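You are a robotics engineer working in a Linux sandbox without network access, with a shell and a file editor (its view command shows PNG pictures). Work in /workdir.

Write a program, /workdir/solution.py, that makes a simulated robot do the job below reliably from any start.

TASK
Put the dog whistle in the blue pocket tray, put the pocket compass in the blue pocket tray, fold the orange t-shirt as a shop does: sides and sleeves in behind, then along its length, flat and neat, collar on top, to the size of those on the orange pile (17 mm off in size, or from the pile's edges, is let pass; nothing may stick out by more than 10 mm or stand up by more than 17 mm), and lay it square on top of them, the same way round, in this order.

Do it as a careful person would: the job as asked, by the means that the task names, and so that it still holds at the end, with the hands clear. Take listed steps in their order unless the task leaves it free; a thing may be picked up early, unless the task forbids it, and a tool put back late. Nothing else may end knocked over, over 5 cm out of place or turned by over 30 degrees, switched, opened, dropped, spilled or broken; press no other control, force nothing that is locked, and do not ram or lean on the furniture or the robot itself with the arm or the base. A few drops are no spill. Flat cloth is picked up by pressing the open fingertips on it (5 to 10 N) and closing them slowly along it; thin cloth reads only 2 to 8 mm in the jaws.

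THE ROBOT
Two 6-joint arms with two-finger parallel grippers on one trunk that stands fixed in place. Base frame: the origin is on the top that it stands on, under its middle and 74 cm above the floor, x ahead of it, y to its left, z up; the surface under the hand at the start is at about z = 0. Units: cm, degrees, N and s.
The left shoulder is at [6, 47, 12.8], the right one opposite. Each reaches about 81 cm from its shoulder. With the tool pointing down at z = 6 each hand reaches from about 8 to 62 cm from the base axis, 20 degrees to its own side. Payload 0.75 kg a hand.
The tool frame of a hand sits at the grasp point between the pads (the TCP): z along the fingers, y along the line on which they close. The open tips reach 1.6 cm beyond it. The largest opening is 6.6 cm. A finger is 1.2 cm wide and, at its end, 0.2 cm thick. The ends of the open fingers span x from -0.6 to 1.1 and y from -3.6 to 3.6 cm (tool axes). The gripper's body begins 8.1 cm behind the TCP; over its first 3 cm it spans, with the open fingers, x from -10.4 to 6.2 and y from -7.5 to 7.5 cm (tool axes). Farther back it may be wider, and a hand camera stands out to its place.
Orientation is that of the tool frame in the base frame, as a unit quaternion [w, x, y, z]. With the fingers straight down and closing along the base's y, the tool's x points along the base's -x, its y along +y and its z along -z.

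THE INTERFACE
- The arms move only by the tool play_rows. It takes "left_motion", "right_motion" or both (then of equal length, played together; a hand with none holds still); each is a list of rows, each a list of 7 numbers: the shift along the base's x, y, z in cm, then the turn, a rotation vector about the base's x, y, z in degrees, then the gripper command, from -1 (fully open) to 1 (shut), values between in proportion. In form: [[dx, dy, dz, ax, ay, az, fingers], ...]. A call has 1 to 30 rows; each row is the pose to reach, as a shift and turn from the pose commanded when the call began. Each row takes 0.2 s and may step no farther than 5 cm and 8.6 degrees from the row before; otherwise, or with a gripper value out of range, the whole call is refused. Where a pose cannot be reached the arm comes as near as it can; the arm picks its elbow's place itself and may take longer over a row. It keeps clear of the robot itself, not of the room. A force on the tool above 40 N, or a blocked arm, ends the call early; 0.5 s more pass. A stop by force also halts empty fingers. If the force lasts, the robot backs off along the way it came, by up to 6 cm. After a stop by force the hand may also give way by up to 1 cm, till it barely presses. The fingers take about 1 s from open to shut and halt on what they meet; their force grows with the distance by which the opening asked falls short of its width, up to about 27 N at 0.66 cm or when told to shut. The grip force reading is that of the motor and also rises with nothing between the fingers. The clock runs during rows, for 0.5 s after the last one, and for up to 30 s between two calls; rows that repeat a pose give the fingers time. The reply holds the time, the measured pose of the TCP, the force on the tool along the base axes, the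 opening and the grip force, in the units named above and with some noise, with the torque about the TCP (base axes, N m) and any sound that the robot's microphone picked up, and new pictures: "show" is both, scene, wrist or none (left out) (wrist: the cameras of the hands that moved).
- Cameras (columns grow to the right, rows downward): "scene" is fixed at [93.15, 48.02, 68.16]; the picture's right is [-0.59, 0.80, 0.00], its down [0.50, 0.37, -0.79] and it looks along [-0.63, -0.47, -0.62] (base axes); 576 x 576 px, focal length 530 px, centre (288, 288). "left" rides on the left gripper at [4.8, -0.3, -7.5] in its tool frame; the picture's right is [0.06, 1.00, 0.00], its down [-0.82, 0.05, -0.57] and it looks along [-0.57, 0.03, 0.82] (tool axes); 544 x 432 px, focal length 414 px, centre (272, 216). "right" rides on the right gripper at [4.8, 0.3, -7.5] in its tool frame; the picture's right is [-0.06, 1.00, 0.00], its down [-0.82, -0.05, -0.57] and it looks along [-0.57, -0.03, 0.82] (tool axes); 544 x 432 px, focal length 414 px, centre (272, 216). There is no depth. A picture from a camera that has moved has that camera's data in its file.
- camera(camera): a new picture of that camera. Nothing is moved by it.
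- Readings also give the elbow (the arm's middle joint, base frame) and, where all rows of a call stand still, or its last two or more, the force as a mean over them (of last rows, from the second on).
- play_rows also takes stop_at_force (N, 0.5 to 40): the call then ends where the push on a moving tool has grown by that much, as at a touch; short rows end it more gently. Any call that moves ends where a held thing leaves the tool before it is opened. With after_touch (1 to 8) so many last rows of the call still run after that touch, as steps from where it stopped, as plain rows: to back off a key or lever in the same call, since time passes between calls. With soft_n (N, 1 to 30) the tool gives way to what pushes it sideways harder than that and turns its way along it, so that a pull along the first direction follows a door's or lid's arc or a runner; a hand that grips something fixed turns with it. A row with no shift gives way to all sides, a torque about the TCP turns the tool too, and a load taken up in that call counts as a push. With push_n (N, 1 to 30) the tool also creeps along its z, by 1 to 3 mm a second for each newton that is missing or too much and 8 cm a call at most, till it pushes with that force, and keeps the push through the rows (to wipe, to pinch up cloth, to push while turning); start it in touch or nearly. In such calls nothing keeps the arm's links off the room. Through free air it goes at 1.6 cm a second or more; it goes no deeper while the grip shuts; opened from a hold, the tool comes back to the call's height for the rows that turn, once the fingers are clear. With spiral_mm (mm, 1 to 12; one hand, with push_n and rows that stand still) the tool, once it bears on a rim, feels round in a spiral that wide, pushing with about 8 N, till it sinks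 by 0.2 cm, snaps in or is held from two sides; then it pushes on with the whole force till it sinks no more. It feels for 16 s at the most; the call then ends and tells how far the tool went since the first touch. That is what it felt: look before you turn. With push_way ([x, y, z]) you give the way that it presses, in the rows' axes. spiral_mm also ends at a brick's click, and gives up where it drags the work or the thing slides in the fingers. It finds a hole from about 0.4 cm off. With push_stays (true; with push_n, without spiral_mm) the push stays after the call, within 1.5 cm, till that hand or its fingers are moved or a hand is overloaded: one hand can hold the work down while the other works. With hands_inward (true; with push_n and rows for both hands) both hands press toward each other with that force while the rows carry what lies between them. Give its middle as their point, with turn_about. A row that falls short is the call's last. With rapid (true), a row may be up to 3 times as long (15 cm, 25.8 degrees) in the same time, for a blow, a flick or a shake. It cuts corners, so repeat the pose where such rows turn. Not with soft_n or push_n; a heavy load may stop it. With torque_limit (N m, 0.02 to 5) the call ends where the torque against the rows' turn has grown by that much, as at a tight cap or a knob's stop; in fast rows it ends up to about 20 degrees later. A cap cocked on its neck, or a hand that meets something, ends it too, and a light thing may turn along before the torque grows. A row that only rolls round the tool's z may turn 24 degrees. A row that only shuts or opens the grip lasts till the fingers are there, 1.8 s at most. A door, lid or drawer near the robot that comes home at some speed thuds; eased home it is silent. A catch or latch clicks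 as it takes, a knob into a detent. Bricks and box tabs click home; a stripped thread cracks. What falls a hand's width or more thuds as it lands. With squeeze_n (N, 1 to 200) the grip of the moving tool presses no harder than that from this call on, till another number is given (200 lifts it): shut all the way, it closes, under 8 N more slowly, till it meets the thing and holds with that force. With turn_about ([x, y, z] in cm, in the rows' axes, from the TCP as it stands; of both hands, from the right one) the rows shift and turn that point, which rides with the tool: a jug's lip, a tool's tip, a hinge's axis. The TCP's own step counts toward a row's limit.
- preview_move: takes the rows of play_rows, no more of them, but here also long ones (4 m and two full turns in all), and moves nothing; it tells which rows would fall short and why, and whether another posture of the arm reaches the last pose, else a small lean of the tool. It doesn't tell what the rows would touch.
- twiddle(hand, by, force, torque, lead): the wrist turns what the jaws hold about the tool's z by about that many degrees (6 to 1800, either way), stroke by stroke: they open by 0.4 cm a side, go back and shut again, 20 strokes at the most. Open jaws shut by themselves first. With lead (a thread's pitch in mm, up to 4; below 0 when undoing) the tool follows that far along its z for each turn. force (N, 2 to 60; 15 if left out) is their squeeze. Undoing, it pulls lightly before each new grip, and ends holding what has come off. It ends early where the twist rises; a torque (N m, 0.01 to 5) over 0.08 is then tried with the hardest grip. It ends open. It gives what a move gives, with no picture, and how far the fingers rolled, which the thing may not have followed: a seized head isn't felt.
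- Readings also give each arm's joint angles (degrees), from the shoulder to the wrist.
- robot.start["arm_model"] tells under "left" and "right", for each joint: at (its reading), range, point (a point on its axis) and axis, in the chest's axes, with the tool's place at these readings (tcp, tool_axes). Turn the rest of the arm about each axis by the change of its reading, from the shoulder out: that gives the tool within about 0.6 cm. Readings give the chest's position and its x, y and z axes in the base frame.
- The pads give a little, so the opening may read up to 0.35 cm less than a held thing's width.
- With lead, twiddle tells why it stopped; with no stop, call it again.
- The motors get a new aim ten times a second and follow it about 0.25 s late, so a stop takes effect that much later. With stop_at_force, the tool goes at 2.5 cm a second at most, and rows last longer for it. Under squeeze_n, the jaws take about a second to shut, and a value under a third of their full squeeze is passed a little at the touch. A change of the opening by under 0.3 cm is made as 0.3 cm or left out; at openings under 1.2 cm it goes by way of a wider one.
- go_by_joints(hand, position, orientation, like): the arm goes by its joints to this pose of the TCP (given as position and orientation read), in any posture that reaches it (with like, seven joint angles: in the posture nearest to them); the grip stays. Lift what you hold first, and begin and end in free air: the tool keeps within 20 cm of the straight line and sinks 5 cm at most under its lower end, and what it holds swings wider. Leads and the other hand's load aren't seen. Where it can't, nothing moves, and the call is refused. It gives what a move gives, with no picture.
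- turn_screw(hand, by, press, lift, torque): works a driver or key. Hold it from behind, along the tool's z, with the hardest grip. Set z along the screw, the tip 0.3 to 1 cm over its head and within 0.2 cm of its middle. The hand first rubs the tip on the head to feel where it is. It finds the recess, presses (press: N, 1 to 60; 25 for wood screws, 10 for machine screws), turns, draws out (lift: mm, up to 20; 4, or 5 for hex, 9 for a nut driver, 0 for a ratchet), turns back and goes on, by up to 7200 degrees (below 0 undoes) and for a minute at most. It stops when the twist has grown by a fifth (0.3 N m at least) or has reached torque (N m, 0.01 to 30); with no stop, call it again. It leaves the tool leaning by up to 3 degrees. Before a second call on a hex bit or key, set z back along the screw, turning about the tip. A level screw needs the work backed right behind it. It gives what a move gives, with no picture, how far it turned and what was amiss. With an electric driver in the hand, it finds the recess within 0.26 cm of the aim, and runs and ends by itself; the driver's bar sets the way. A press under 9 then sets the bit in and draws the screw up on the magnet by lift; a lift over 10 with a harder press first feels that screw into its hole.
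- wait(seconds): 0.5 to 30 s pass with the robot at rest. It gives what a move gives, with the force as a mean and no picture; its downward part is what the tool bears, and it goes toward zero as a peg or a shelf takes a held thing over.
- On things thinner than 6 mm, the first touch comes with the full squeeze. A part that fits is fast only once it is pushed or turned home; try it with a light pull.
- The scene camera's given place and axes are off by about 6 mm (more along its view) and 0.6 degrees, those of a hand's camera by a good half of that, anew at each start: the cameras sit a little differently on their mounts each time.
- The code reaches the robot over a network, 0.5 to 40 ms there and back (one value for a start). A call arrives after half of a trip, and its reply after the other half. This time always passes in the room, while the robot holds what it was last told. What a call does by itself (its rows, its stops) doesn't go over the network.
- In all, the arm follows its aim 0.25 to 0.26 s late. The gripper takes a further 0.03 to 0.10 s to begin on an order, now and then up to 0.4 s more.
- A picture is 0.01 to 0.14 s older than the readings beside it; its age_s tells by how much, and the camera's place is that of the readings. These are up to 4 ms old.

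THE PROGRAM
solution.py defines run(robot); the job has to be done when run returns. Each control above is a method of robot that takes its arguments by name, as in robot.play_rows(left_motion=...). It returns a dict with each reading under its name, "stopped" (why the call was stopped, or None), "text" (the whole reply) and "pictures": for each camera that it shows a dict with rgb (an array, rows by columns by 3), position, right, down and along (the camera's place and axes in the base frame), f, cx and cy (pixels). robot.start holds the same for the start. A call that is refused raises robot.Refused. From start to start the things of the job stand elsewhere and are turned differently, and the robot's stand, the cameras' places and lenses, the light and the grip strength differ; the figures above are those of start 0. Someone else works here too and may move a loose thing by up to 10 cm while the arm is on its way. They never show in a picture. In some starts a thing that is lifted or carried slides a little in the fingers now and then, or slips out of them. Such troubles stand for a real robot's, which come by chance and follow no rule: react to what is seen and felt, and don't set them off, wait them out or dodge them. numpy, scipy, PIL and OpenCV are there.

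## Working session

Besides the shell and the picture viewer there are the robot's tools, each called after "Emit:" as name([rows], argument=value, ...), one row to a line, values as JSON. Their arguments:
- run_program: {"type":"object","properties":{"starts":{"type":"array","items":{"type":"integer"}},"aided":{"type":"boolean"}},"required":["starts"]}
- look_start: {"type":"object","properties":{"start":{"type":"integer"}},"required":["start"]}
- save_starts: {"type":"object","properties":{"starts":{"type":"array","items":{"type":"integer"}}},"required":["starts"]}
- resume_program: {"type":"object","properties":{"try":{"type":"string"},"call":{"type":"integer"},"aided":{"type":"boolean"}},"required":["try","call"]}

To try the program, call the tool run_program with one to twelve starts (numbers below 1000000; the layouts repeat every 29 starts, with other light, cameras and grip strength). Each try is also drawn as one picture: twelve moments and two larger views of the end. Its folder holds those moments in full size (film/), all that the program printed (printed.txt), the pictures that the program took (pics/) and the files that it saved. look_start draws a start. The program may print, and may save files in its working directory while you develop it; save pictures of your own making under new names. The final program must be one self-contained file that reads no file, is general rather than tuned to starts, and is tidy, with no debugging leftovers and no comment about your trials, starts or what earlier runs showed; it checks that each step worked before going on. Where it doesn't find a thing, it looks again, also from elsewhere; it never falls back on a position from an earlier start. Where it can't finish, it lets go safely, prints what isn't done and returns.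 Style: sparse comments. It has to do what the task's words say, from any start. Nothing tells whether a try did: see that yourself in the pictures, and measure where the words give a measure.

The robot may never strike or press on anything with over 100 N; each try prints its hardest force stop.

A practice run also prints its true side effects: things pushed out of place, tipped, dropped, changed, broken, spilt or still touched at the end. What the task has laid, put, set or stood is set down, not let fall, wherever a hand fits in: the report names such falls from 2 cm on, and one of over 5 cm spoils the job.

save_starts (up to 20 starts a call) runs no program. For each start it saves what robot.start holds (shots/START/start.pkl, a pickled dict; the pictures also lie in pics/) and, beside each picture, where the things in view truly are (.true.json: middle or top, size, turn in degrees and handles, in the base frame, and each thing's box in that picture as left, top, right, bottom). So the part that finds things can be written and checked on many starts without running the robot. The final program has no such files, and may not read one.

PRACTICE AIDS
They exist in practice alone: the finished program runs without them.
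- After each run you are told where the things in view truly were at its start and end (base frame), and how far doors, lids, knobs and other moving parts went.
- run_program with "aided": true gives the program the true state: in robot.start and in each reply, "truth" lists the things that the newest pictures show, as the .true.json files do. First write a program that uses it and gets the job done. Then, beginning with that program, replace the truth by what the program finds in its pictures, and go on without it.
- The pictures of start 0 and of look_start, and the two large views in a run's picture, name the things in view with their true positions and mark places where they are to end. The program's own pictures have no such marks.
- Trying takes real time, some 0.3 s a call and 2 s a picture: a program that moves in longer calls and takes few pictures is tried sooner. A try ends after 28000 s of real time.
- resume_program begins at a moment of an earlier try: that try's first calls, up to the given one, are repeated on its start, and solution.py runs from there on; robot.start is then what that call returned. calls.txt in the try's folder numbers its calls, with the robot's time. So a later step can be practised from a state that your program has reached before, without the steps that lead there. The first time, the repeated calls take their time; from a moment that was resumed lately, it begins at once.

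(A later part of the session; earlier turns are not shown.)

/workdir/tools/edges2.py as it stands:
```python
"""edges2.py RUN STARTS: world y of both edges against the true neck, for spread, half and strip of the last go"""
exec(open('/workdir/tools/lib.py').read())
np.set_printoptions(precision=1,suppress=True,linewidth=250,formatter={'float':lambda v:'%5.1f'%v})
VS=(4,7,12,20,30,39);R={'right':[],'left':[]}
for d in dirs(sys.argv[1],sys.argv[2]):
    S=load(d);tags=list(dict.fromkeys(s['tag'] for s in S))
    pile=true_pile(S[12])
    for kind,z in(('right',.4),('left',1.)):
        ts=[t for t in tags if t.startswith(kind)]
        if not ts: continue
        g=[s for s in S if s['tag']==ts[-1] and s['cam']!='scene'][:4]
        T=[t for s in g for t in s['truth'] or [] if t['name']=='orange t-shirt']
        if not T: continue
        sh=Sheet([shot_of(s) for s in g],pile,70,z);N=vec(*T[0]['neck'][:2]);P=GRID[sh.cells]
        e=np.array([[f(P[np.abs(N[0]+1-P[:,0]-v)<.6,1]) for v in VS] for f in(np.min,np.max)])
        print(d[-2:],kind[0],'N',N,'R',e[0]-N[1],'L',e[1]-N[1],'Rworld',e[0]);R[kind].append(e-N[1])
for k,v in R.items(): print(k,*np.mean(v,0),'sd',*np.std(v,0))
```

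View /workdir/view/a.png

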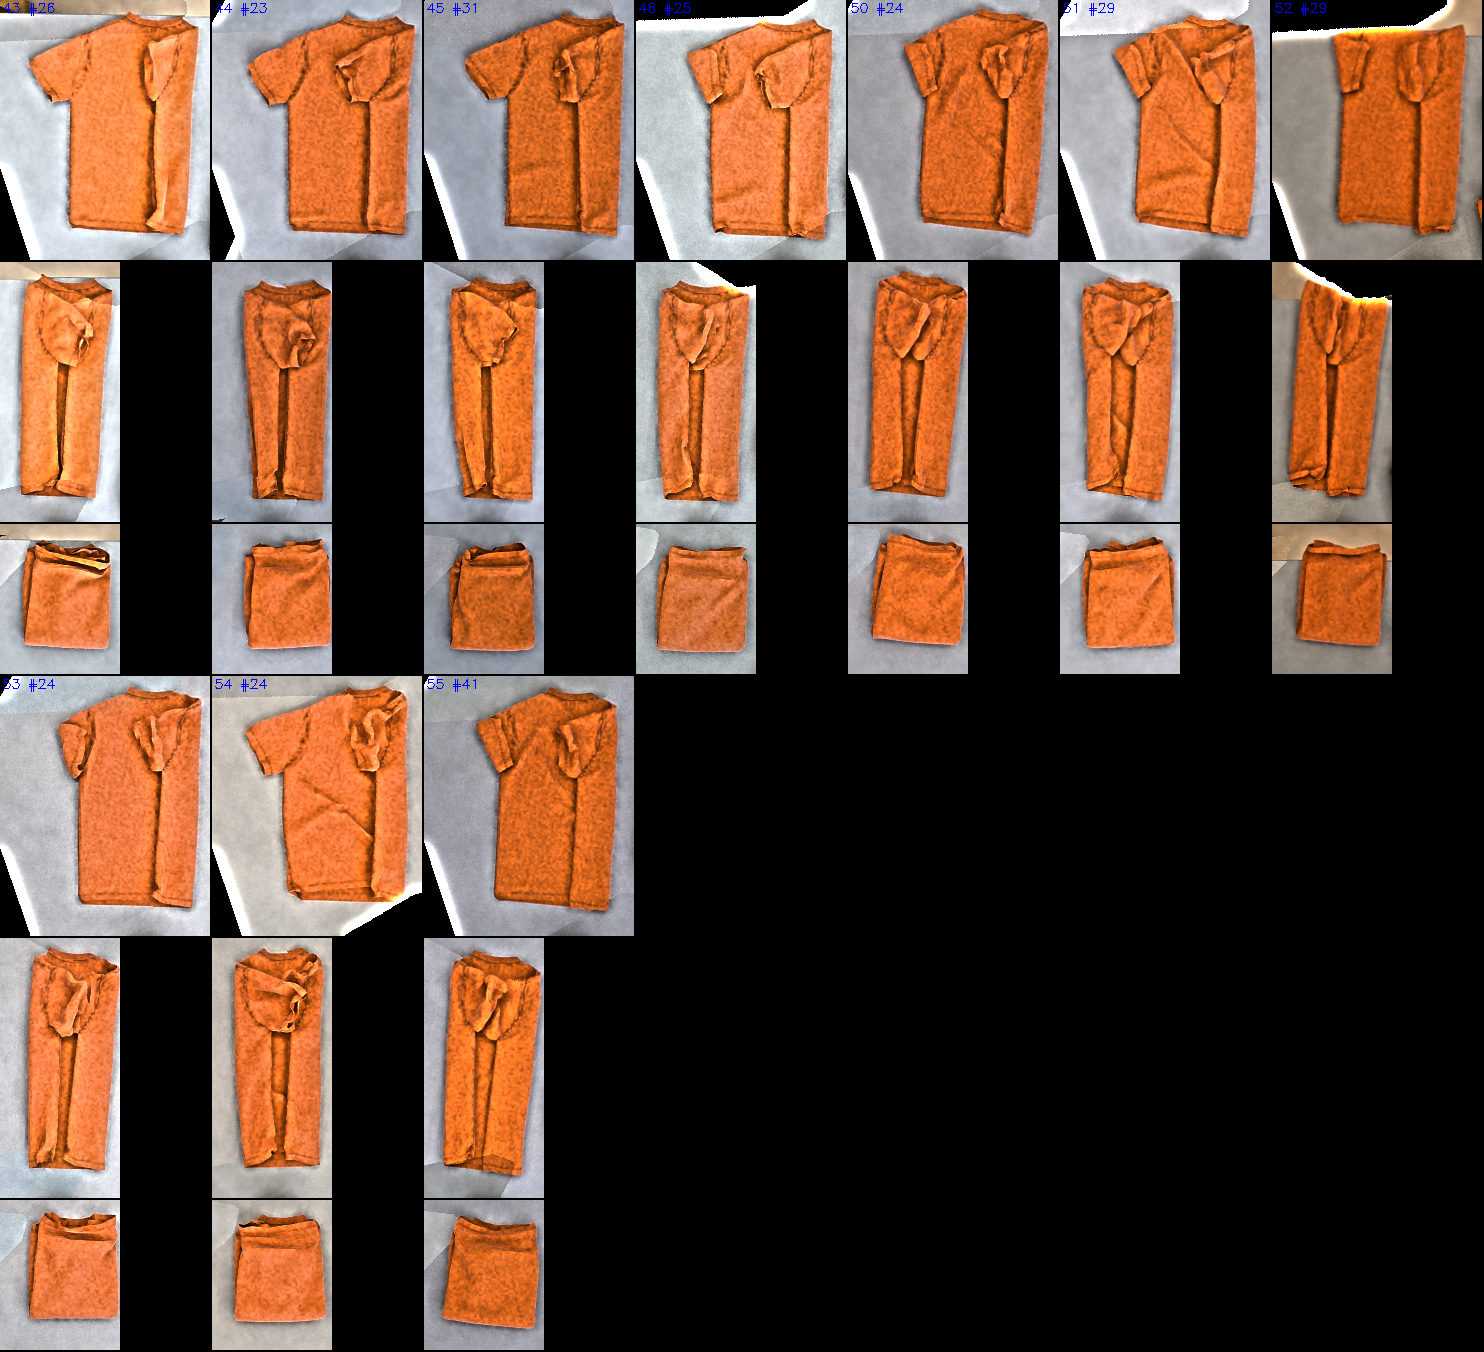

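```bash
cd /workdir; grep -h "as_strip" runs/02[78]_*/log.txt | sed 's/.*-> //' | tr '\n' ' '; echo; grep -E '^\* t=' runs/028_start47/log.txt | grep -vE "look_over|as_spread" | cut -c1-200 | tail -14; grep STOP runs/028_start*/log.txt | cut -c1-150; sed -n 1,12p tools/states.py; cat tools/flat.sh
```

```text
Box([33.6 -0.1] 178 [43.3 17.1]) Box([34.2 -0.3] 179 [43.8 17.1]) Box([34.2 -1.1] 177 [43.4 18.2]) Box([34.1 -0.5] -178 [44.2 18. ]) Box([33.4 -0.4] 177 [43.2 18. ]) Box([33.6  0.2] 179 [43.8 18.5]) Box([34.4 -0.9] 177 [43.7 18. ]) Box([33.9 -1.2] 179 [43.4 18.5]) Box([33.9 -0.9] -180 [43.7 16.8]) Box([34.4 -0.2] 180 [44.3 17.3]) Box([32.9 -1. ] -177 [44.3 17.5]) Box([33.9 -1.6] -180 [44.3 17.2]) Box([35.9 -0.5] 177 [44.3 17.1]) Box([34.6  1.3] 174 [44.3 17.3]) Box([33.6 -1.7] 179 [43.6 17. ]) Box([34.  -0.7] 180 [44. 17.]) Box([33.3  0.5] 176 [43.6 17.5]) Box([34.9 -0.2] 175 [44.1 18.1]) Box([34.1 -0.4] -180 [43.3 18.3]) Box([35.3  0.3] 174 [44.3 17.3]) Box([34.9 -0.7] 176 [43.6 17.3]) Box([35.3  0. ] 179 [43.6 17.5]) Box([34.5 -0. ] 176 [43.5 17.8]) 
* t=147.1 in_tray compass Box([ 52.5 -31.7] 91 [15.1 10.1]) -> 
* t=96.7 stow compass 1 [46.1 -4.7] Box([ 52.4 -31.7] 92 [15.1 10.1]) Box([ 30.6 -37. ] 12 [22.9 18.9]) -> Box([ 52.5 -31.7] 91 [15.1 10.1])
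* t=152.6 shake_out Grip([46.4 25.6]) -> None
* t=212.3 lay_by_cuffs {Grip([18.3 31.6]) Grip([36.9 -9.6])} -> None
* t=246.9 shake_out Grip([15.9 33.7]) FAILED an arm was stopped
* t=261.0 give_up_hold -> None
* t=277.4 shake_out Grip([35.9 23.1]) -> None
* t=331.0 lay_by_cuffs {Grip([37.1 24.9]) Grip([ 14.6 -15.1])} -> None
* t=365.5 lay_by_hem Lie([56.3  3. ] 180) {Grip([48.7 28.2]) Grip([50.1 -2.4])} -> None
* t=399.1 lay_by_hem Lie([56.3 14. ] 180) {Grip([13.8 18.6]) Grip([ 12.4 -12. ])} -> None
* t=433.2 shake_out Grip([40.1 31.2]) -> None
* t=497.9 shake_out Grip([43.  -1.7]) -> None
* t=552.2 lay_by_cuffs {Grip([18.8 34.7]) Grip([45.9  1.2])} -> None
* t=581.3 give_up_hold -> None
runs/028_start43/log.txt:   STOP stopped in row 12 (right hand): the held thing left the tool; the commanded pose is now the measured one
runs/028_start43/log.txt:   STOP stopped in row 4 (left hand): the held thing left the tool; the commanded pose is now the measured one
runs/028_start45/log.txt:   STOP stopped in row 5 (right hand): the held thing left the tool; the commanded pose is now the measured one
runs/028_start45/log.txt:   STOP stopped in row 1 (right hand): the held thing left the tool; the commanded pose is now the measured one
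runs/028_start55/log.txt:   STOP stopped in row 3 (right hand): the held thing left the tool; the commanded pose is now the measured one
"""states.py OUT COLS RUN STARTS TAGREGEX [px x0 x1 y0 y1]: one merged top-down view per tagged look (bundle looks are skipped)"""
exec(open('/workdir/tools/lib.py').read())
out,cols,run,starts,tag=sys.argv[1:6];px,x0,x1,y0,y1=[float(a) for a in sys.argv[6:]] or (3.6,0,62,-22,44)
ims=[];labs=[]
for r in run.split('+'):
  for d in dirs(r,starts):
    S=load(d);groups=[];cur=[]
    for l in open(d+'/log.txt'):
        m=re.match(r'   shot (\d+)',l)
        if m: cur.append(int(m[1]))
        elif l.startswith('* t='):
            if ' look_over' in l and cur: groups.append(cur)
#!/bin/bash
for k in ${2//,/ }; do echo "== $k"; grep -E '^\* ' /workdir/runs/$1_start$k/log.txt | grep -E 'shake_out|lay_by|fetch|look_over|  lie|fold_|as_strip.*Box|as_packet.*Box|misfit|lay_on|take_off|smooth' | sed -E 's/ +/ /g; s/\[ /[/g; s/^\* //; s/Grip|Box|Sheet| -> None|t=[0-9.]+ look_over .*-> |lie Lie//g; s/hem ([0-9.]+) .*/h\1/; s/match /m/; s/\[22.9 18.9\]//g; s/(fold_[a-z]+|as_strip|as_packet|lay_on_pile) \(area [0-9]+ ink [0-9]+\)/\1/; s/t=[0-9.]+ as_/as_/' | paste -sd' ' | sed -E 's/ t=([0-9]+)\.[0-9] (shake|lay|fetch|fold|take|smooth)/\n\1 \2/g' | cut -c1-${W:-170}; done
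```

View /workdir/runs/028_start42/film.png

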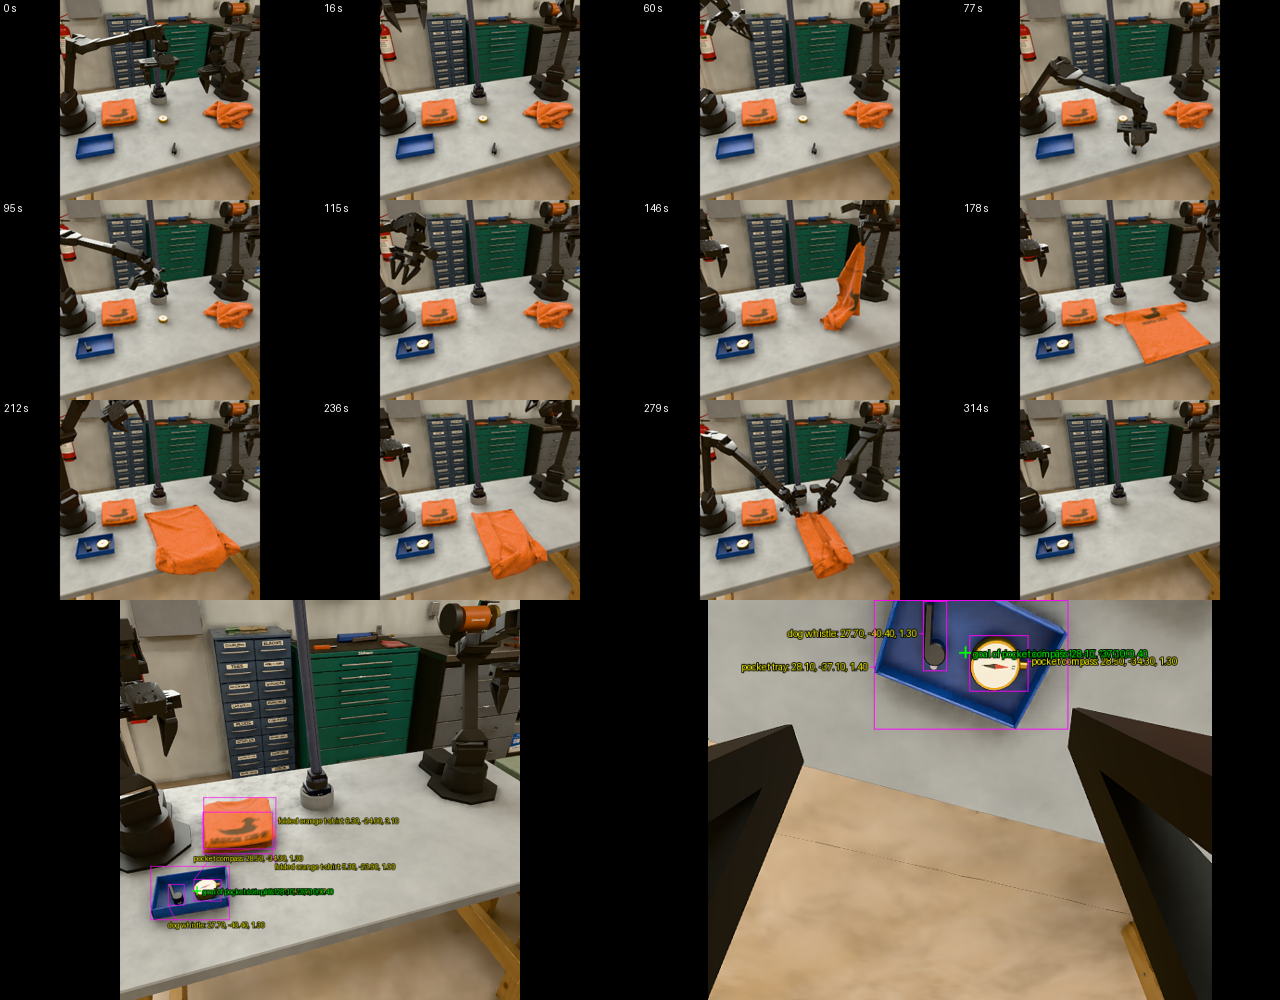

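```bash
cd /workdir; OMP_NUM_THREADS=1 python tools/states.py view/a.png 7 028 47,52,55 'shake|cuffs|hem|right|stow' 3.2; tools/flat.sh 028 47,52,55; sed -n '/t=246.9 shake/,+0p;/t=24[6-9]\./p;/t=25[0-9]\./p;/t=26[0-2]\./p' runs/028_start47/log.txt | cut -c1-220
```

```text
== 47
(area 357 ink 0) ([24.5 22.6] 355) m0.30 h0.00
152 shake_out ([46.4 25.6]) (area 819 ink 0) ([33.7 17.6] 214) m0.33 h0.00
212 lay_by_cuffs {([18.3 31.6]) ([36.9 -9.6])} (area 504 ink 0) ([20. -2.6] 35) m0.24 h0.00
246 shake_out ([15.9 33.7]) FAILED an arm was stopped (area 198 ink 0) ([33.9 35.1] 303) m0.20 h0.00
277 shake_out ([35.9 23.1]) (area 773 ink 0) ([32.8 -2.8] 142) m0.33 h0.00
331 lay_by_cuffs {([37.1 24.9]) ([14.6 -15.1])} (area 1056 ink 0) ([6.7 9.7] 4) m0.56 h1.00
365 lay_by_hem Lie([56.3 3. ] 180) {([48.7 28.2]) ([50.1 -2.4])} (area 1459 ink 21) ([55.5 -0.2] 175) m0.79 h1.00
399 lay_by_hem Lie([56.3 14. ] 180) {([13.8 18.6]) ([12.4 -12. ])} (area 1367 ink 34) ([55.9 12.4] 178) m0.70 h1.00
433 shake_out ([40.1 31.2]) (area 834 ink 23) ([36.1 25.4] 220) m0.45 h0.15
497 shake_out ([43. -1.7]) (area 861 ink 0) ([34.9 26.4] 230) m0.50 h0.28
552 lay_by_cuffs {([18.8 34.7]) ([45.9 1.2])} (area 1073 ink 0) ([3.6 9.1] -1) m0.54 h1.00
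== 52
(area 361 ink 0) ([18.7 29.1] 346) m0.32 h0.00
123 shake_out ([40.7 28.8]) (area 839 ink 0) ([38.8 29.9] 222) m0.49 h0.15
185 lay_by_cuffs {([21.5 41.6]) ([46.1 3.3])} (area 1068 ink 0) ([61.6 15.1] 177) m0.60 h0.79
218 lay_by_hem Lie([56.2 13. ] 180) {([49.4 31.1]) ([48.4 0.3])} (area 1323 ink 1) ([55.8 11.3] 177) m0.60 h1.00
252 lay_by_hem Lie([56.2 13. ] 180) {([13.8 28.2]) ([12.7 -2.1])} (area 1345 ink 2) ([55.9 12.4] 179) m0.60 h1.00
293 lay_by_hem Lie([56.2 13. ] 180) {([13.1 27.9]) ([13.3 -2.3])} (area 1331 ink 2) ([56.9 13.6] 181) m0.64 h1.00
328 fold_right Lie([56.9 13.6] -179) (area 964 ink 0) ([56.4 -1.9] 175) m0.36 h0.62
356 fold_left Lie([57. -0.2] 178) (area 660 ink 0) ([33. 35.6] 263) m0.31 h0.78 as_strip -> ([35.3 0.3] 174 [44.3 17.3])
383 fold_length ([35.3 0.3] 174 [44.3 17.3]) (area 307 ink 0) ([78.9 3.3] 174) m0.33 h0.52 as_packet -> ([46.3 -1. ] 173 [22. 16.8])
432 lay_on_pile ([46.3 -1. ] 173 [22. 16.8]) ([20. 2.4] 2 ) 0.4 t=457.6 misfit ([20. 2.4] 2 ) -> 0.1
== 55
(area 345 ink 0) ([45.6 58.1] 286) m0.32 h0.00
163 shake_out ([47.2 37.1]) (area 894 ink 0) ([41.1 27.1] 222) m0.53 h0.26
225 lay_by_cuffs {([23. 37.9]) ([48.7 0.3])} (area 1063 ink 0) ([6.6 13.1] 358) m0.57 h1.00
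256 lay_by_hem Lie([56.3 11.5] 180) {([49.7 26.8]) ([49. -3.9])} (area 1336 ink 0) ([55.8 12. ] 180) m0.70 h1.00
287 fold_right Lie([55.8 14.4] -176) (area 975 ink 0) ([56.9 -4.1] 174) m0.41 h0.54
322 shake_out ([51.1 17. ]) (area 960 ink 0) ([37.3 30.1] 228) m0.50 h0.32
378 lay_by_cuffs {([20.7 37.6]) ([47.6 5.1])} (area 1057 ink 0) ([6.9 20.3] 350) m0.52 h1.00
408 lay_by_hem Lie([56.3 11.5] 180) {([51.1 27.7]) ([46.6 -2.7])} (area 1340 ink 0) ([55.6 11.9] 181) m0.70 h1.00
445 fold_right Lie([55.6 12.6] -177) (area 996 ink 0) ([56.6 -1.4] 178) m0.40 h0.56
480 fold_left Lie([56.8 -0. ] 180) (area 726 ink 0) ([55.1 -9. ] 176) m0.29 h0.51 as_strip -> ([34.5 -0. ] 176 [43.5 17.8])
511 fold_length ([34.5 -0. ] 176 [43.5 17.8]) (area 363 ink 0) ([75.9 -12. ] 172) m0.39 h0.54 as_packet -> ([44.6 -0.6] 175 [20.8 18.2])
562 lay_on_pile ([44.6 -0.6] 175 [20.8 18.2]) ([20.7 1.5] -9 ) 0.4 t=587.1 misfit ([20.7 1.5] -9 ) -> 1.4
   shot 24 right cuffs1 t=246.9
* t=246.9 as_spread Sheet(area 504 ink 0) -> None
 t=253.2 r=1166 move l p=[16.9 32.5  4.5] e=[0.2 0.1 0. ] tr=[ 0.5 -0.3 -0.4] F=[ 2. -1.  4.] w=4.16 | r p=[ 24.  -40.   32.5] e=[-0.   0.   0.5] tr=[1.8 1.1 2. ] F=[7. 4. 9.] w=6.58
 t=255.3 r=1195 push l p=[16.7 30.7  1.6] e=[0. 0. 0.] tr=[ 0.5 -0.3 -0.4] F=[-4.  7. 13.] w=0.34
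 t=261.0 r=1273 move l p=[33.1 -1.7 53.8] e=[0. 0. 0.] tr=[ 0.5 -0.3 -0.4] F=[-4.  7. -8.] w=0.34
* t=246.9 shake_out Grip([15.9 33.7]) FAILED an arm was stopped
* t=246.9 shake_out Grip([15.9 33.7]) FAILED an arm was stopped
 t=262.1 r=1283 move r p=[ 24.  -40.   32.3] e=[-0.  -0.   0.3] tr=[1.8 1.1 1.9] F=[6. 4. 9.] w=6.58
 t=262.9 r=1289 move r p=[ 23.9 -40.   32.2] e=[-0.1 -0.   0.2] tr=[1.8 1.1 1.8] F=[8. 1. 9.] w=6.58
* t=261.0 give_up_hold -> NoneTraceback (most recent call last):
  File "/workdir/tools/states.py", line 3, in <module>
    out,cols,run,starts,tag=sys.argv[1:6];px,x0,x1,y0,y1=[float(a) for a in sys.argv[6:]] or (3.6,0,62,-22,44)
                                          ^^^^^^^^^^^^^^
ValueError: not enough values to unpack (expected 5, got 1)
```

```bash
cd /workdir; OMP_NUM_THREADS=1 python tools/states.py view/a.png 7 028 47,52,55 'shake|cuffs|hem|right'; grep -n "out of reach" runs/028_start*/log.txt | cut -c1-260 | head; grep -n "short\|reach" runs/028_start47/calls.txt | head -5
```

```text
runs/028_start47/log.txt:73:    right hand out of reach, approached as far as the arm can: row 1 (row 1: the arm can't take that pose from this posture; short by 0.0 cm and 3.0 degrees)
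runs/028_start47/log.txt:132:    left hand out of reach, approached as far as the arm can: row 22 (row 22: the arm is stretched; short by 1.1 cm and 0.0 degrees)
runs/028_start47/log.txt:197:    right hand out of reach, approached as far as the arm can: row 22 (row 22: the arm is stretched; short by 1.3 cm and 2.0 degrees)
runs/028_start52/log.txt:129:    right hand out of reach, approached as far as the arm can: row 21 (row 21: the arm is stretched; short by 1.0 cm and 1.0 degrees)
runs/028_start52/log.txt:147:    right hand out of reach, approached as far as the arm can: row 21 (row 21: the arm is stretched; short by 0.6 cm and 0.0 degrees)
```

View /workdir/view/a.png

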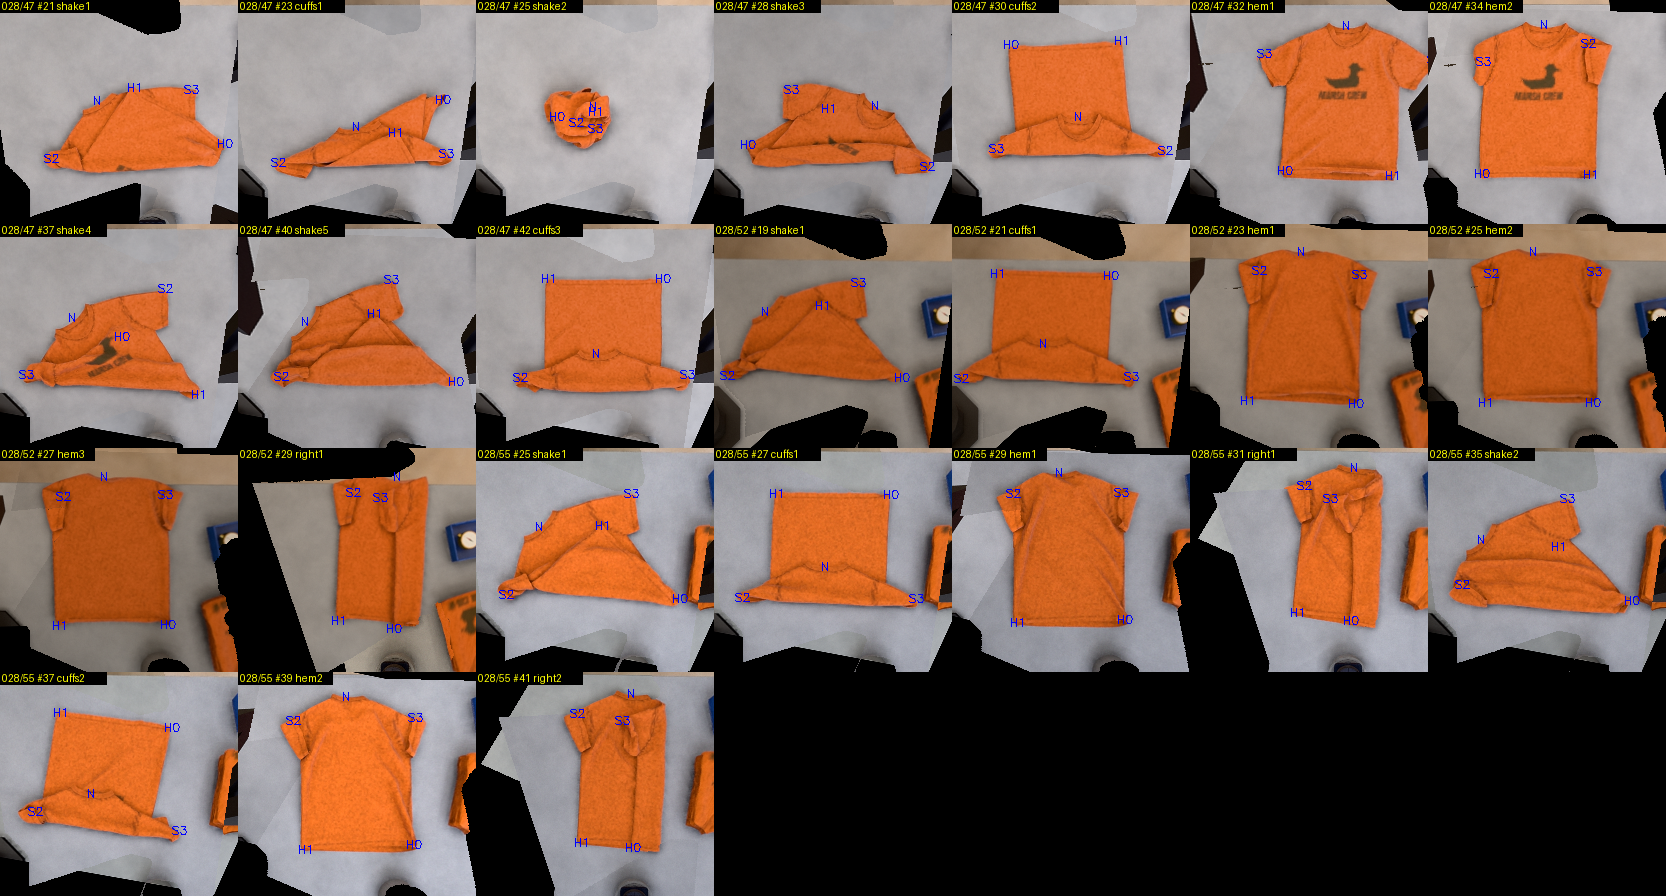

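```bash
cd /workdir; S=42,43,44,45,46,50,51,52,53,54,55; OMP_NUM_THREADS=1 python tools/slack.py 028 $S; OMP_NUM_THREADS=1 python tools/edges2.py 028 43,44,45,46,50,51,53,54,55 | grep -v "^.. r"; for k in ${S//,/ }; do grep -A3 -B12 "fold_right" runs/028_start$k/log.txt | grep -E "push" | tail -1 | sed -E 's/ +/ /g; s/(e|tr|F)=\[[^]]*\]//g' ; done; sed -n 1,30p tools/marks.py
```

```text
42 right1 u [-18.4  10.9] [-15.4  41.3] lie y 3.2 N0 0.6 -> N y -3.9 R [ -9.8  -7.8] hem centre -20.2
43 l N [ 55.7  -0.1] R [ -9.2  -8.9  -8.4  -7.4  -6.9  -6.2] L [  8.1   8.6   8.6   8.8   8.8   9.1] Rworld [ -9.2  -9.0  -8.5  -7.5  -7.0  -6.2]
44 l N [ 54.6  -2.5] R [ -8.0  -8.0  -7.8  -7.2  -7.0  -6.8] L [  9.0   9.2   9.0   8.5   7.8   7.5] Rworld [-10.5 -10.5 -10.2  -9.8  -9.5  -9.2]
45 l N [ 55.2  -2.3] R [ -7.0  -7.0  -6.7  -6.5  -6.2  -6.2] L [  9.8  10.1   9.8   9.6   9.3   8.1] Rworld [ -9.2  -9.2  -9.0  -8.8  -8.5  -8.5]
46 l N [ 54.6  -1.2] R [ -8.3  -8.1  -7.5  -7.0  -6.3  -6.0] L [  8.9   9.4   9.7   9.9   9.7   9.2] Rworld [ -9.5  -9.2  -8.8  -8.2  -7.5  -7.2]
50 l N [ 56.8  -2.4] R [ -7.8  -8.1  -7.8  -6.8  -5.8  -4.6] L [  9.4   9.9  10.2  10.4  10.7  10.9] Rworld [-10.2 -10.5 -10.2  -9.2  -8.2  -7.0]
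51 l N [ 54.7  -1.4] R [ -7.8  -8.1  -7.8  -7.6  -7.3  -6.3] L [  9.9   9.9   9.9   9.2   9.2   8.9] Rworld [ -9.2  -9.5  -9.2  -9.0  -8.8  -7.8]
53 l N [ 56.8  -2.1] R [ -8.4  -8.7  -8.2  -7.4  -6.7  -5.9] L [  8.6   8.8   9.1   9.6   9.6   9.3] Rworld [-10.5 -10.8 -10.2  -9.5  -8.8  -8.0]
54 l N [ 56.5  -1.1] R [ -7.9  -7.9  -7.7  -7.4  -7.4  -7.2] L [  9.6   9.6   9.6   9.3   9.1   8.3] Rworld [ -9.0  -9.0  -8.8  -8.5  -8.5  -8.2]
55 l N [ 55.8  -1.8] R [ -8.0  -8.2  -8.2  -7.2  -6.0  -5.0] L [  9.3   9.6   9.8  10.3  10.6  11.1] Rworld [ -9.8 -10.0 -10.0  -9.0  -7.8  -6.8]
right [ -8.0  -8.2  -8.0  -7.7  -7.5  -7.0] [ 13.7  20.0  20.7  15.7  16.0  16.0] sd [  0.6   0.6   0.6   0.7   0.7   0.7] [  1.1   1.2   2.9   0.8   0.7   0.7]
left [ -8.0  -8.1  -7.8  -7.2  -6.6  -6.0] [  9.2   9.5   9.5   9.5   9.4   9.2] sd [  0.5   0.5   0.5   0.3   0.5   0.8] [  0.6   0.5   0.5   0.6   0.8   1.1]
 t=223.4 r=1021 push l p=[ 14.1 -10. 1.5]    w=0.22 | r p=[ 44.7 -12.8 2. ]    w=0.43
 t=278.6 r=1562 push l p=[14.4 -8.4 2. ]    w=0.23 | r p=[ 46.9 -11. 1.8]    w=0.2
 t=233.2 r=1049 push l p=[16.1 -6.7 1.8]    w=0.23 | r p=[ 45.8 -11.7 1.8]    w=0.23
 t=326.1 r=1610 push l p=[ 15.2 -10. 1.4]    w=0.29 | r p=[ 47. -13.3 1.8]    w=0.35
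 t=264.2 r=1329 push l p=[14.5 -2.9 1.4]    w=0.22 | r p=[44.7 -8.8 1.8]    w=0.28
 t=238.7 r=1124 push l p=[15.4 -4.4 1.8]    w=0.23 | r p=[47.4 -4.7 2.2]    w=0.35
 t=310.4 r=1585 push l p=[14.9 -3.3 1.8]    w=0.22 | r p=[47.1 -3.9 2.4]    w=0.32
 t=339.0 r=1716 push l p=[15.8 -1.6 1.7]    w=0.24 | r p=[47.9 -3.2 2. ]    w=0.39
 t=239.1 r=1127 push l p=[ 14.6 -10.9 1.8]    w=0.24 | r p=[ 47.6 -12.3 1.8]    w=0.34
 t=236.0 r=1184 push l p=[15.5 -2.7 1.9]    w=0.19 | r p=[47.3 -4.1 2.1]    w=0.34
 t=456.3 r=2541 push l p=[15.2 -3.6 1.9]    w=0.23 | r p=[46.7 -4.5 2. ]    w=0.39
"""marks.py RUN STARTS: true hem corners, cuffs, neck (ahead, aside) in the frames of strip, packet and pile"""
exec(open('/workdir/tools/lib.py').read())
np.set_printoptions(precision=1,suppress=True,linewidth=200,formatter={'float':lambda v:'%5.1f'%v})
def show(name,b,t,more=''):
    P=b.local(np.array([p[:2] for p in t['own_corners']+[t['neck']]]));H=P[:2][np.argsort(-P[:2,1])];S=P[2:4]
    C=b.local(np.array([p[:2] for p in t['corners']]))
    print(f'   {name:6}','H',*H,'S',*S[np.argsort(-S[:,1])],'N',P[4],*(['ext',C.min(0),C.max(0)] if name in('piled','back') else []),more)
for r in sys.argv[1].split('+'):
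  for d in dirs(r,sys.argv[2]):
    print(d.split('runs/')[1]);j=0;tag='';seen=set();pile=None
    def truth(j): return pickle.load(open(d+f'/shot{j:03d}.pkl','rb'))['truth'] or []
    for l in open(d+'/log.txt'):
        m=re.match(r'   shot (\d+) \w+ ([a-z]+)',l)
        if m: j,tag=int(m[1]),m[2]
        m=re.search(r'as_(strip|packet) .*-> Box\(\[\s*(\S+)\s+(\S+?)\s*\] (\S+) (.*)\)',l)
        T=[t for t in truth(j) if t['name']=='orange t-shirt'] if m or 'stereo' in l else []
        if m and T and m[1] in sys.argv[3]: show(m[1],Box(vec(float(m[2]),float(m[3])),-along(float(m[4])),PILE),T[0],m[5])
        if 'stereo' in l and T and tag in sys.argv[3]:
            Q=[t for i in (j,j-1) for t in truth(i) if t['name'].startswith('folded') and t['centre'][2]>2]
            if Q: show(tag,Box(vec(*Q[0]['centre'][:2]),along(Q[0]['yaw']-90),PILE),T[0],'top %.1f'%(T[0]['top_z']-4.2))Traceback (most recent call last):
  File "/workdir/tools/slack.py", line 15, in <module>
    e=np.array([[f(P[np.abs(N[0]+1-P[:,0]-v)<2,1]) for v in (10,38)] for f in(np.min,np.max)])
                 ~^^^^^^^^^^^^^^^^^^^^^^^^^^^^^^^^
    return _wrapreduction(a, np.minimum, 'min', axis, None, out,
                          keepdims=keepdims, initial=initial, where=where)
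    return ufunc.reduce(obj, axis, dtype, out, **passkwargs)
           ~~~~~~~~~~~~^^^^^^^^^^^^^^^^^^^^^^^^^^^^^^^^^^^^^
ValueError: zero-size array to reduction operation minimum which has no identity
```

```bash
cd /workdir; S=43,44,45,46,50,51,53,54,55; OMP_NUM_THREADS=1 python tools/slack.py 028 $S; OMP_NUM_THREADS=1 python tools/marks.py 028 44,45,46,50,51,52,53,54,55 strip,packet,piled,tucked,back; OMP_NUM_THREADS=1 python tools/chain.py view/a.png 028 44,45,46,51,54,43 10 left,length
```

```text
43 right1 u [-18.2  10.8] [-14.9  43.2] lie y 5.2 N0 0.8 -> N y -0.3 R [ -9.0  -7.2] hem centre 0.5
43                    left1 u [ 22.7  13.8] [ 14.9  42.6] right_edge [ -8.4  -7.9] -> width [ 17.5  15.5]
44 right1 u [-22.3  13.6] [-15.4  43.1] lie y 8.8 N0 -0.1 -> N y -2.1 R [ -9.8  -8.8] hem centre -1.0
44                    left1 u [ 22.7  13.8] [ 15.0  42.8] right_edge [ -7.9  -7.4] -> width [ 17.2  14.2]
45 right1 u [-19.6  11.7] [-15.7  43.3] lie y 4.2 N0 0.3 -> N y -2.7 R [ -9.8  -8.8] hem centre -2.0
45                    left1 u [ 22.7  13.8] [ 15.2  42.5] right_edge [ -6.9  -7.0] -> width [ 17.0  14.5]
46 right1 u [-23.1  14.1] [-15.5  43.9] lie y 12.6 N0 -0.4 -> N y -0.5 R [ -9.0  -7.8] hem centre -0.8
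46                    left1 u [ 18.6  11.0] [ 14.6  42.1] right_edge [ -8.5  -7.5] -> width [ 17.8  15.2]
50 right1 u [-17.6  10.3] [-15.6  42.1] lie y 10.7 N0 1.5 -> N y -1.3 R [ -9.5  -7.5] hem centre 0.0
50                    left1 u [ 19.0  11.3] [ 14.6  42.8] right_edge [ -7.9  -7.5] -> width [ 18.2  16.0]
51 right1 u [-18.8  11.2] [-14.6  43.5] lie y 13.6 N0 -0.8 -> N y -0.4 R [ -8.8  -8.2] hem centre -0.8
51                    left1 u [ 18.4  10.9] [ 15.5  41.3] right_edge [ -7.7  -7.2] -> width [ 18.2  15.5]
53 right1 u [-17.6  10.3] [-15.5  42.8] lie y 3.1 N0 0.6 -> N y -0.9 R [-10.0  -8.8] hem centre -1.5
53                    left1 u [ 19.2  11.5] [ 14.6  43.1] right_edge [ -8.1  -7.4] -> width [ 17.5  15.5]
54 right1 u [-16.3   9.5] [-15.2  41.5] lie y 9.3 N0 1.1 -> N y -0.7 R [ -8.5  -8.5] hem centre -0.8
54                    left1 u [ 21.7  13.1] [ 15.4  40.9] right_edge [ -8.0  -7.8] -> width [ 17.5  15.5]
55 right1 u [-19.8  11.9] [-15.6  43.5] lie y 14.4 N0 -0.7 -> N y -2.1 R [ -9.0  -8.0] hem centre -0.2
55 right2 u [-19.0  11.3] [-15.3  43.3] lie y 12.6 N0 0.8 -> N y 0.3 R [ -8.5  -7.0] hem centre 0.0
55                    left1 u [ 18.4  10.9] [ 15.4  42.0] right_edge [ -8.2  -7.0] -> width [ 18.0  16.2]
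028_start44
   strip  H [-19.8   1.6] [-20.8   0.3] S [ 12.1   3.5] [ 10.5  -4.6] N [ 21.0  -0.4] [43.6 17. ]
   packet H [  9.3   0.6] [ 10.4  -1.0] S [  0.7   3.7] [ -1.2  -4.7] N [  8.9  -0.7] [21.2 17. ]
   piled  H [ -6.3   4.7] [ -8.2  -5.8] S [ -2.9   3.5] [ -0.0  -4.9] N [ -8.8  -0.9] ext [ -8.5 -10.6] [ 10.7   7.7] top 4.2
   back   H [ -6.4   4.3] [ -8.3  -6.2] S [ -3.3   2.1] [  0.0  -5.2] N [ -9.1  -2.1] ext [ -8.6 -11.7] [ 11.1   7.7] top 3.3
028_start45
   strip  H [-19.6   1.7] [-21.2   0.5] S [ 11.6   3.7] [ 12.2  -3.5] N [ 21.2  -1.6] [44. 17.]
   packet H [  8.9   0.8] [  9.8  -0.2] S [  0.2   3.7] [  0.9  -3.7] N [  9.6  -1.6] [21.3 16.5]
   piled  H [ -4.0   4.6] [ -8.5  -6.6] S [ -2.9   2.5] [ -2.9  -3.7] N [ -9.4  -3.6] ext [ -8.7 -10.2] [ 11.2   8.2] top 4.4
   tucked H [ -4.0   4.5] [ -8.8  -6.3] S [ -2.9   2.5] [ -2.8  -3.7] N [ -9.3  -3.4] top 4.4
   back   H [ -4.4   4.5] [ -8.8  -6.8] S [ -2.9   2.5] [ -2.8  -4.0] N [ -9.6  -3.9] ext [ -8.9 -10.3] [ 11.4   7.5] top 3.4
028_start46
   strip  H [-19.2   0.6] [-21.2  -1.8] S [ 12.1   5.4] [ 14.4  -2.2] N [ 21.4  -0.2] [43.6 17.5]
   packet H [  8.8   2.2] [ 10.4  -1.2] S [  0.7   5.7] [  2.9  -2.1] N [  9.8  -0.4] [21.  17.5]
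   piled  H [ -4.8   4.9] [ -8.7  -4.7] S [ -2.7   5.5] [ -2.9  -1.9] N [ -9.6  -1.2] ext [ -8.8  -9.5] [ 11.2   8.1] top 3.8
   back   H [ -5.2   4.6] [ -8.9  -5.2] S [ -2.6   5.2] [ -2.6  -2.4] N [ -9.5  -1.5] ext [ -8.7  -9.9] [ 11.4   8.2] top 2.9
028_start50
   strip  H [-19.7   1.4] [-19.7  -1.1] S [ 14.2   3.9] [ 13.9  -1.9] N [ 22.0  -0.3] [44.1 18.1]
   packet H [  8.9   2.3] [  8.7  -2.1] S [  2.9   4.0] [  2.6  -1.4] N [ 10.6  -0.5] [21.2 18. ]
   piled  H [ -6.8   5.6] [ -6.1  -6.2] S [ -5.3   2.5] [ -2.1  -1.3] N [ -9.9  -0.3] ext [ -8.4 -10.3] [ 11.3   9.1] top 3.8
   back   H [ -7.2   5.4] [ -6.6  -6.2] S [ -5.3   2.4] [ -1.8  -1.4] N [ -9.9  -0.3] ext [ -8.8 -10.4] [ 11.3   9.1] top 3.1
028_start51
   strip  H [-17.6   2.4] [-21.9   0.9] S [ 12.0   4.5] [ 13.6  -1.9] N [ 20.6  -1.0] [43.3 18.3]
   packet H [  6.4   2.5] [  9.0  -0.1] S [  0.5   4.5] [  2.6  -1.4] N [  8.9  -1.4] [21.7 18.3]
   piled  H [ -5.4   4.3] [ -7.1  -3.0] S [ -2.2   3.1] [ -3.5  -0.6] N [ -9.8  -2.1] ext [ -9.0  -9.2] [ 11.2   8.6] top 3.8
   tucked H [ -5.5   4.2] [ -7.0  -3.1] S [ -2.2   3.1] [ -3.5  -0.7] N [ -9.7  -2.2] top 3.8
   back   H [ -5.8   3.9] [ -7.2  -3.3] S [ -1.9   2.5] [ -3.6  -0.8] N [ -9.9  -2.6] ext [ -9.5  -9.9] [ 11.0   8.4] top 3.1
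028_start52
   strip  H [-20.0   2.4] [-23.4  -0.7] S [ 13.1   3.7] [ 14.6   2.2] N [ 19.1  -1.1] [44.3 17.3]
   packet H [  7.2   2.7] [  8.4  -0.7] S [  1.7   3.6] [  3.1   2.0] N [  7.2  -1.0] [22.  16.8]
   piled  H [ -6.3   4.5] [ -8.8  -5.2] S [ -4.4   2.7] [ -5.3   1.1] N [ -8.9  -1.5] ext [ -9.4  -8.9] [ 10.7   8.2] top 4.4
   back   H [ -6.4   4.0] [ -9.1  -5.6] S [ -4.5   2.3] [ -5.4   0.8] N [ -9.0  -1.7] ext [ -9.8  -9.0] [ 10.5   8.0] top 3.8
028_start53
   strip  H [-19.2   2.1] [-19.0  -0.2] S [ 15.4   3.8] [ 12.1  -2.4] N [ 21.9   0.1] [43.6 17.3]
   packet H [  9.9   1.7] [  9.7  -2.4] S [  4.0   3.9] [  0.9  -2.1] N [ 10.4  -0.1] [21.  17.5]
   piled  H [ -6.6   5.1] [ -6.3  -3.7] S [ -5.2   4.7] [ -0.6  -1.0] N [-10.0   1.8] ext [ -8.9  -7.5] [ 10.9  10.1] top 3.9
   tucked H [ -6.7   4.8] [ -6.1  -3.8] S [ -5.2   4.6] [ -0.6  -1.1] N [ -9.9   1.7] top 3.9
   back   H [ -6.8   4.7] [ -6.5  -4.5] S [ -5.4   4.1] [ -0.7  -1.2] N [-10.1   1.0] ext [ -9.3  -8.2] [ 10.9   9.1] top 3.2
028_start54
   strip  H [-19.3   0.4] [-20.7  -2.0] S [ 13.3   1.5] [ 10.5  -3.3] N [ 21.2  -0.7] [43.6 17.5]
   packet H [  8.3   2.0] [  7.7  -0.7] S [  2.5   1.7] [  1.1  -3.8] N [ 10.4  -0.7] [21.  17.5]
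   piled  H [ -7.2   5.4] [ -6.7  -6.1] S [ -5.3  -0.1] [ -2.5  -2.1] N [-11.0   0.0] ext [-10.1  -8.2] [ 10.3  10.3] top 3.7
   back   H [ -7.3   5.2] [ -7.0  -6.7] S [ -5.3  -0.5] [ -2.6  -2.3] N [-11.0   0.0] ext [-10.0  -8.6] [ 10.3  10.3] top 3.2
028_start55
   strip  H [-18.5   2.4] [-21.4  -0.3] S [ 14.7   1.8] [ 14.3  -1.7] N [ 21.4  -0.3] [43.5 17.8]
   packet H [  9.3   2.6] [  9.9  -0.7] S [  3.8   1.7] [  4.1  -1.2] N [ 10.2  -0.2] [20.8 18.2]
   piled  H [ -6.1   5.8] [ -7.8  -4.1] S [ -4.8   1.6] [ -3.3  -1.2] N [ -9.7  -0.1] ext [ -8.9  -8.6] [ 10.6   9.6] top 3.8
   tucked H [ -6.2   5.7] [ -7.8  -4.1] S [ -4.7   1.5] [ -3.4  -1.3] N [ -9.7  -0.1] top 3.8
   back   H [ -6.9   5.6] [ -8.7  -4.4] S [ -4.7   1.1] [ -3.4  -1.7] N [-10.0  -0.6] ext [ -9.4  -8.6] [ 10.5   9.5] top 3.3
```

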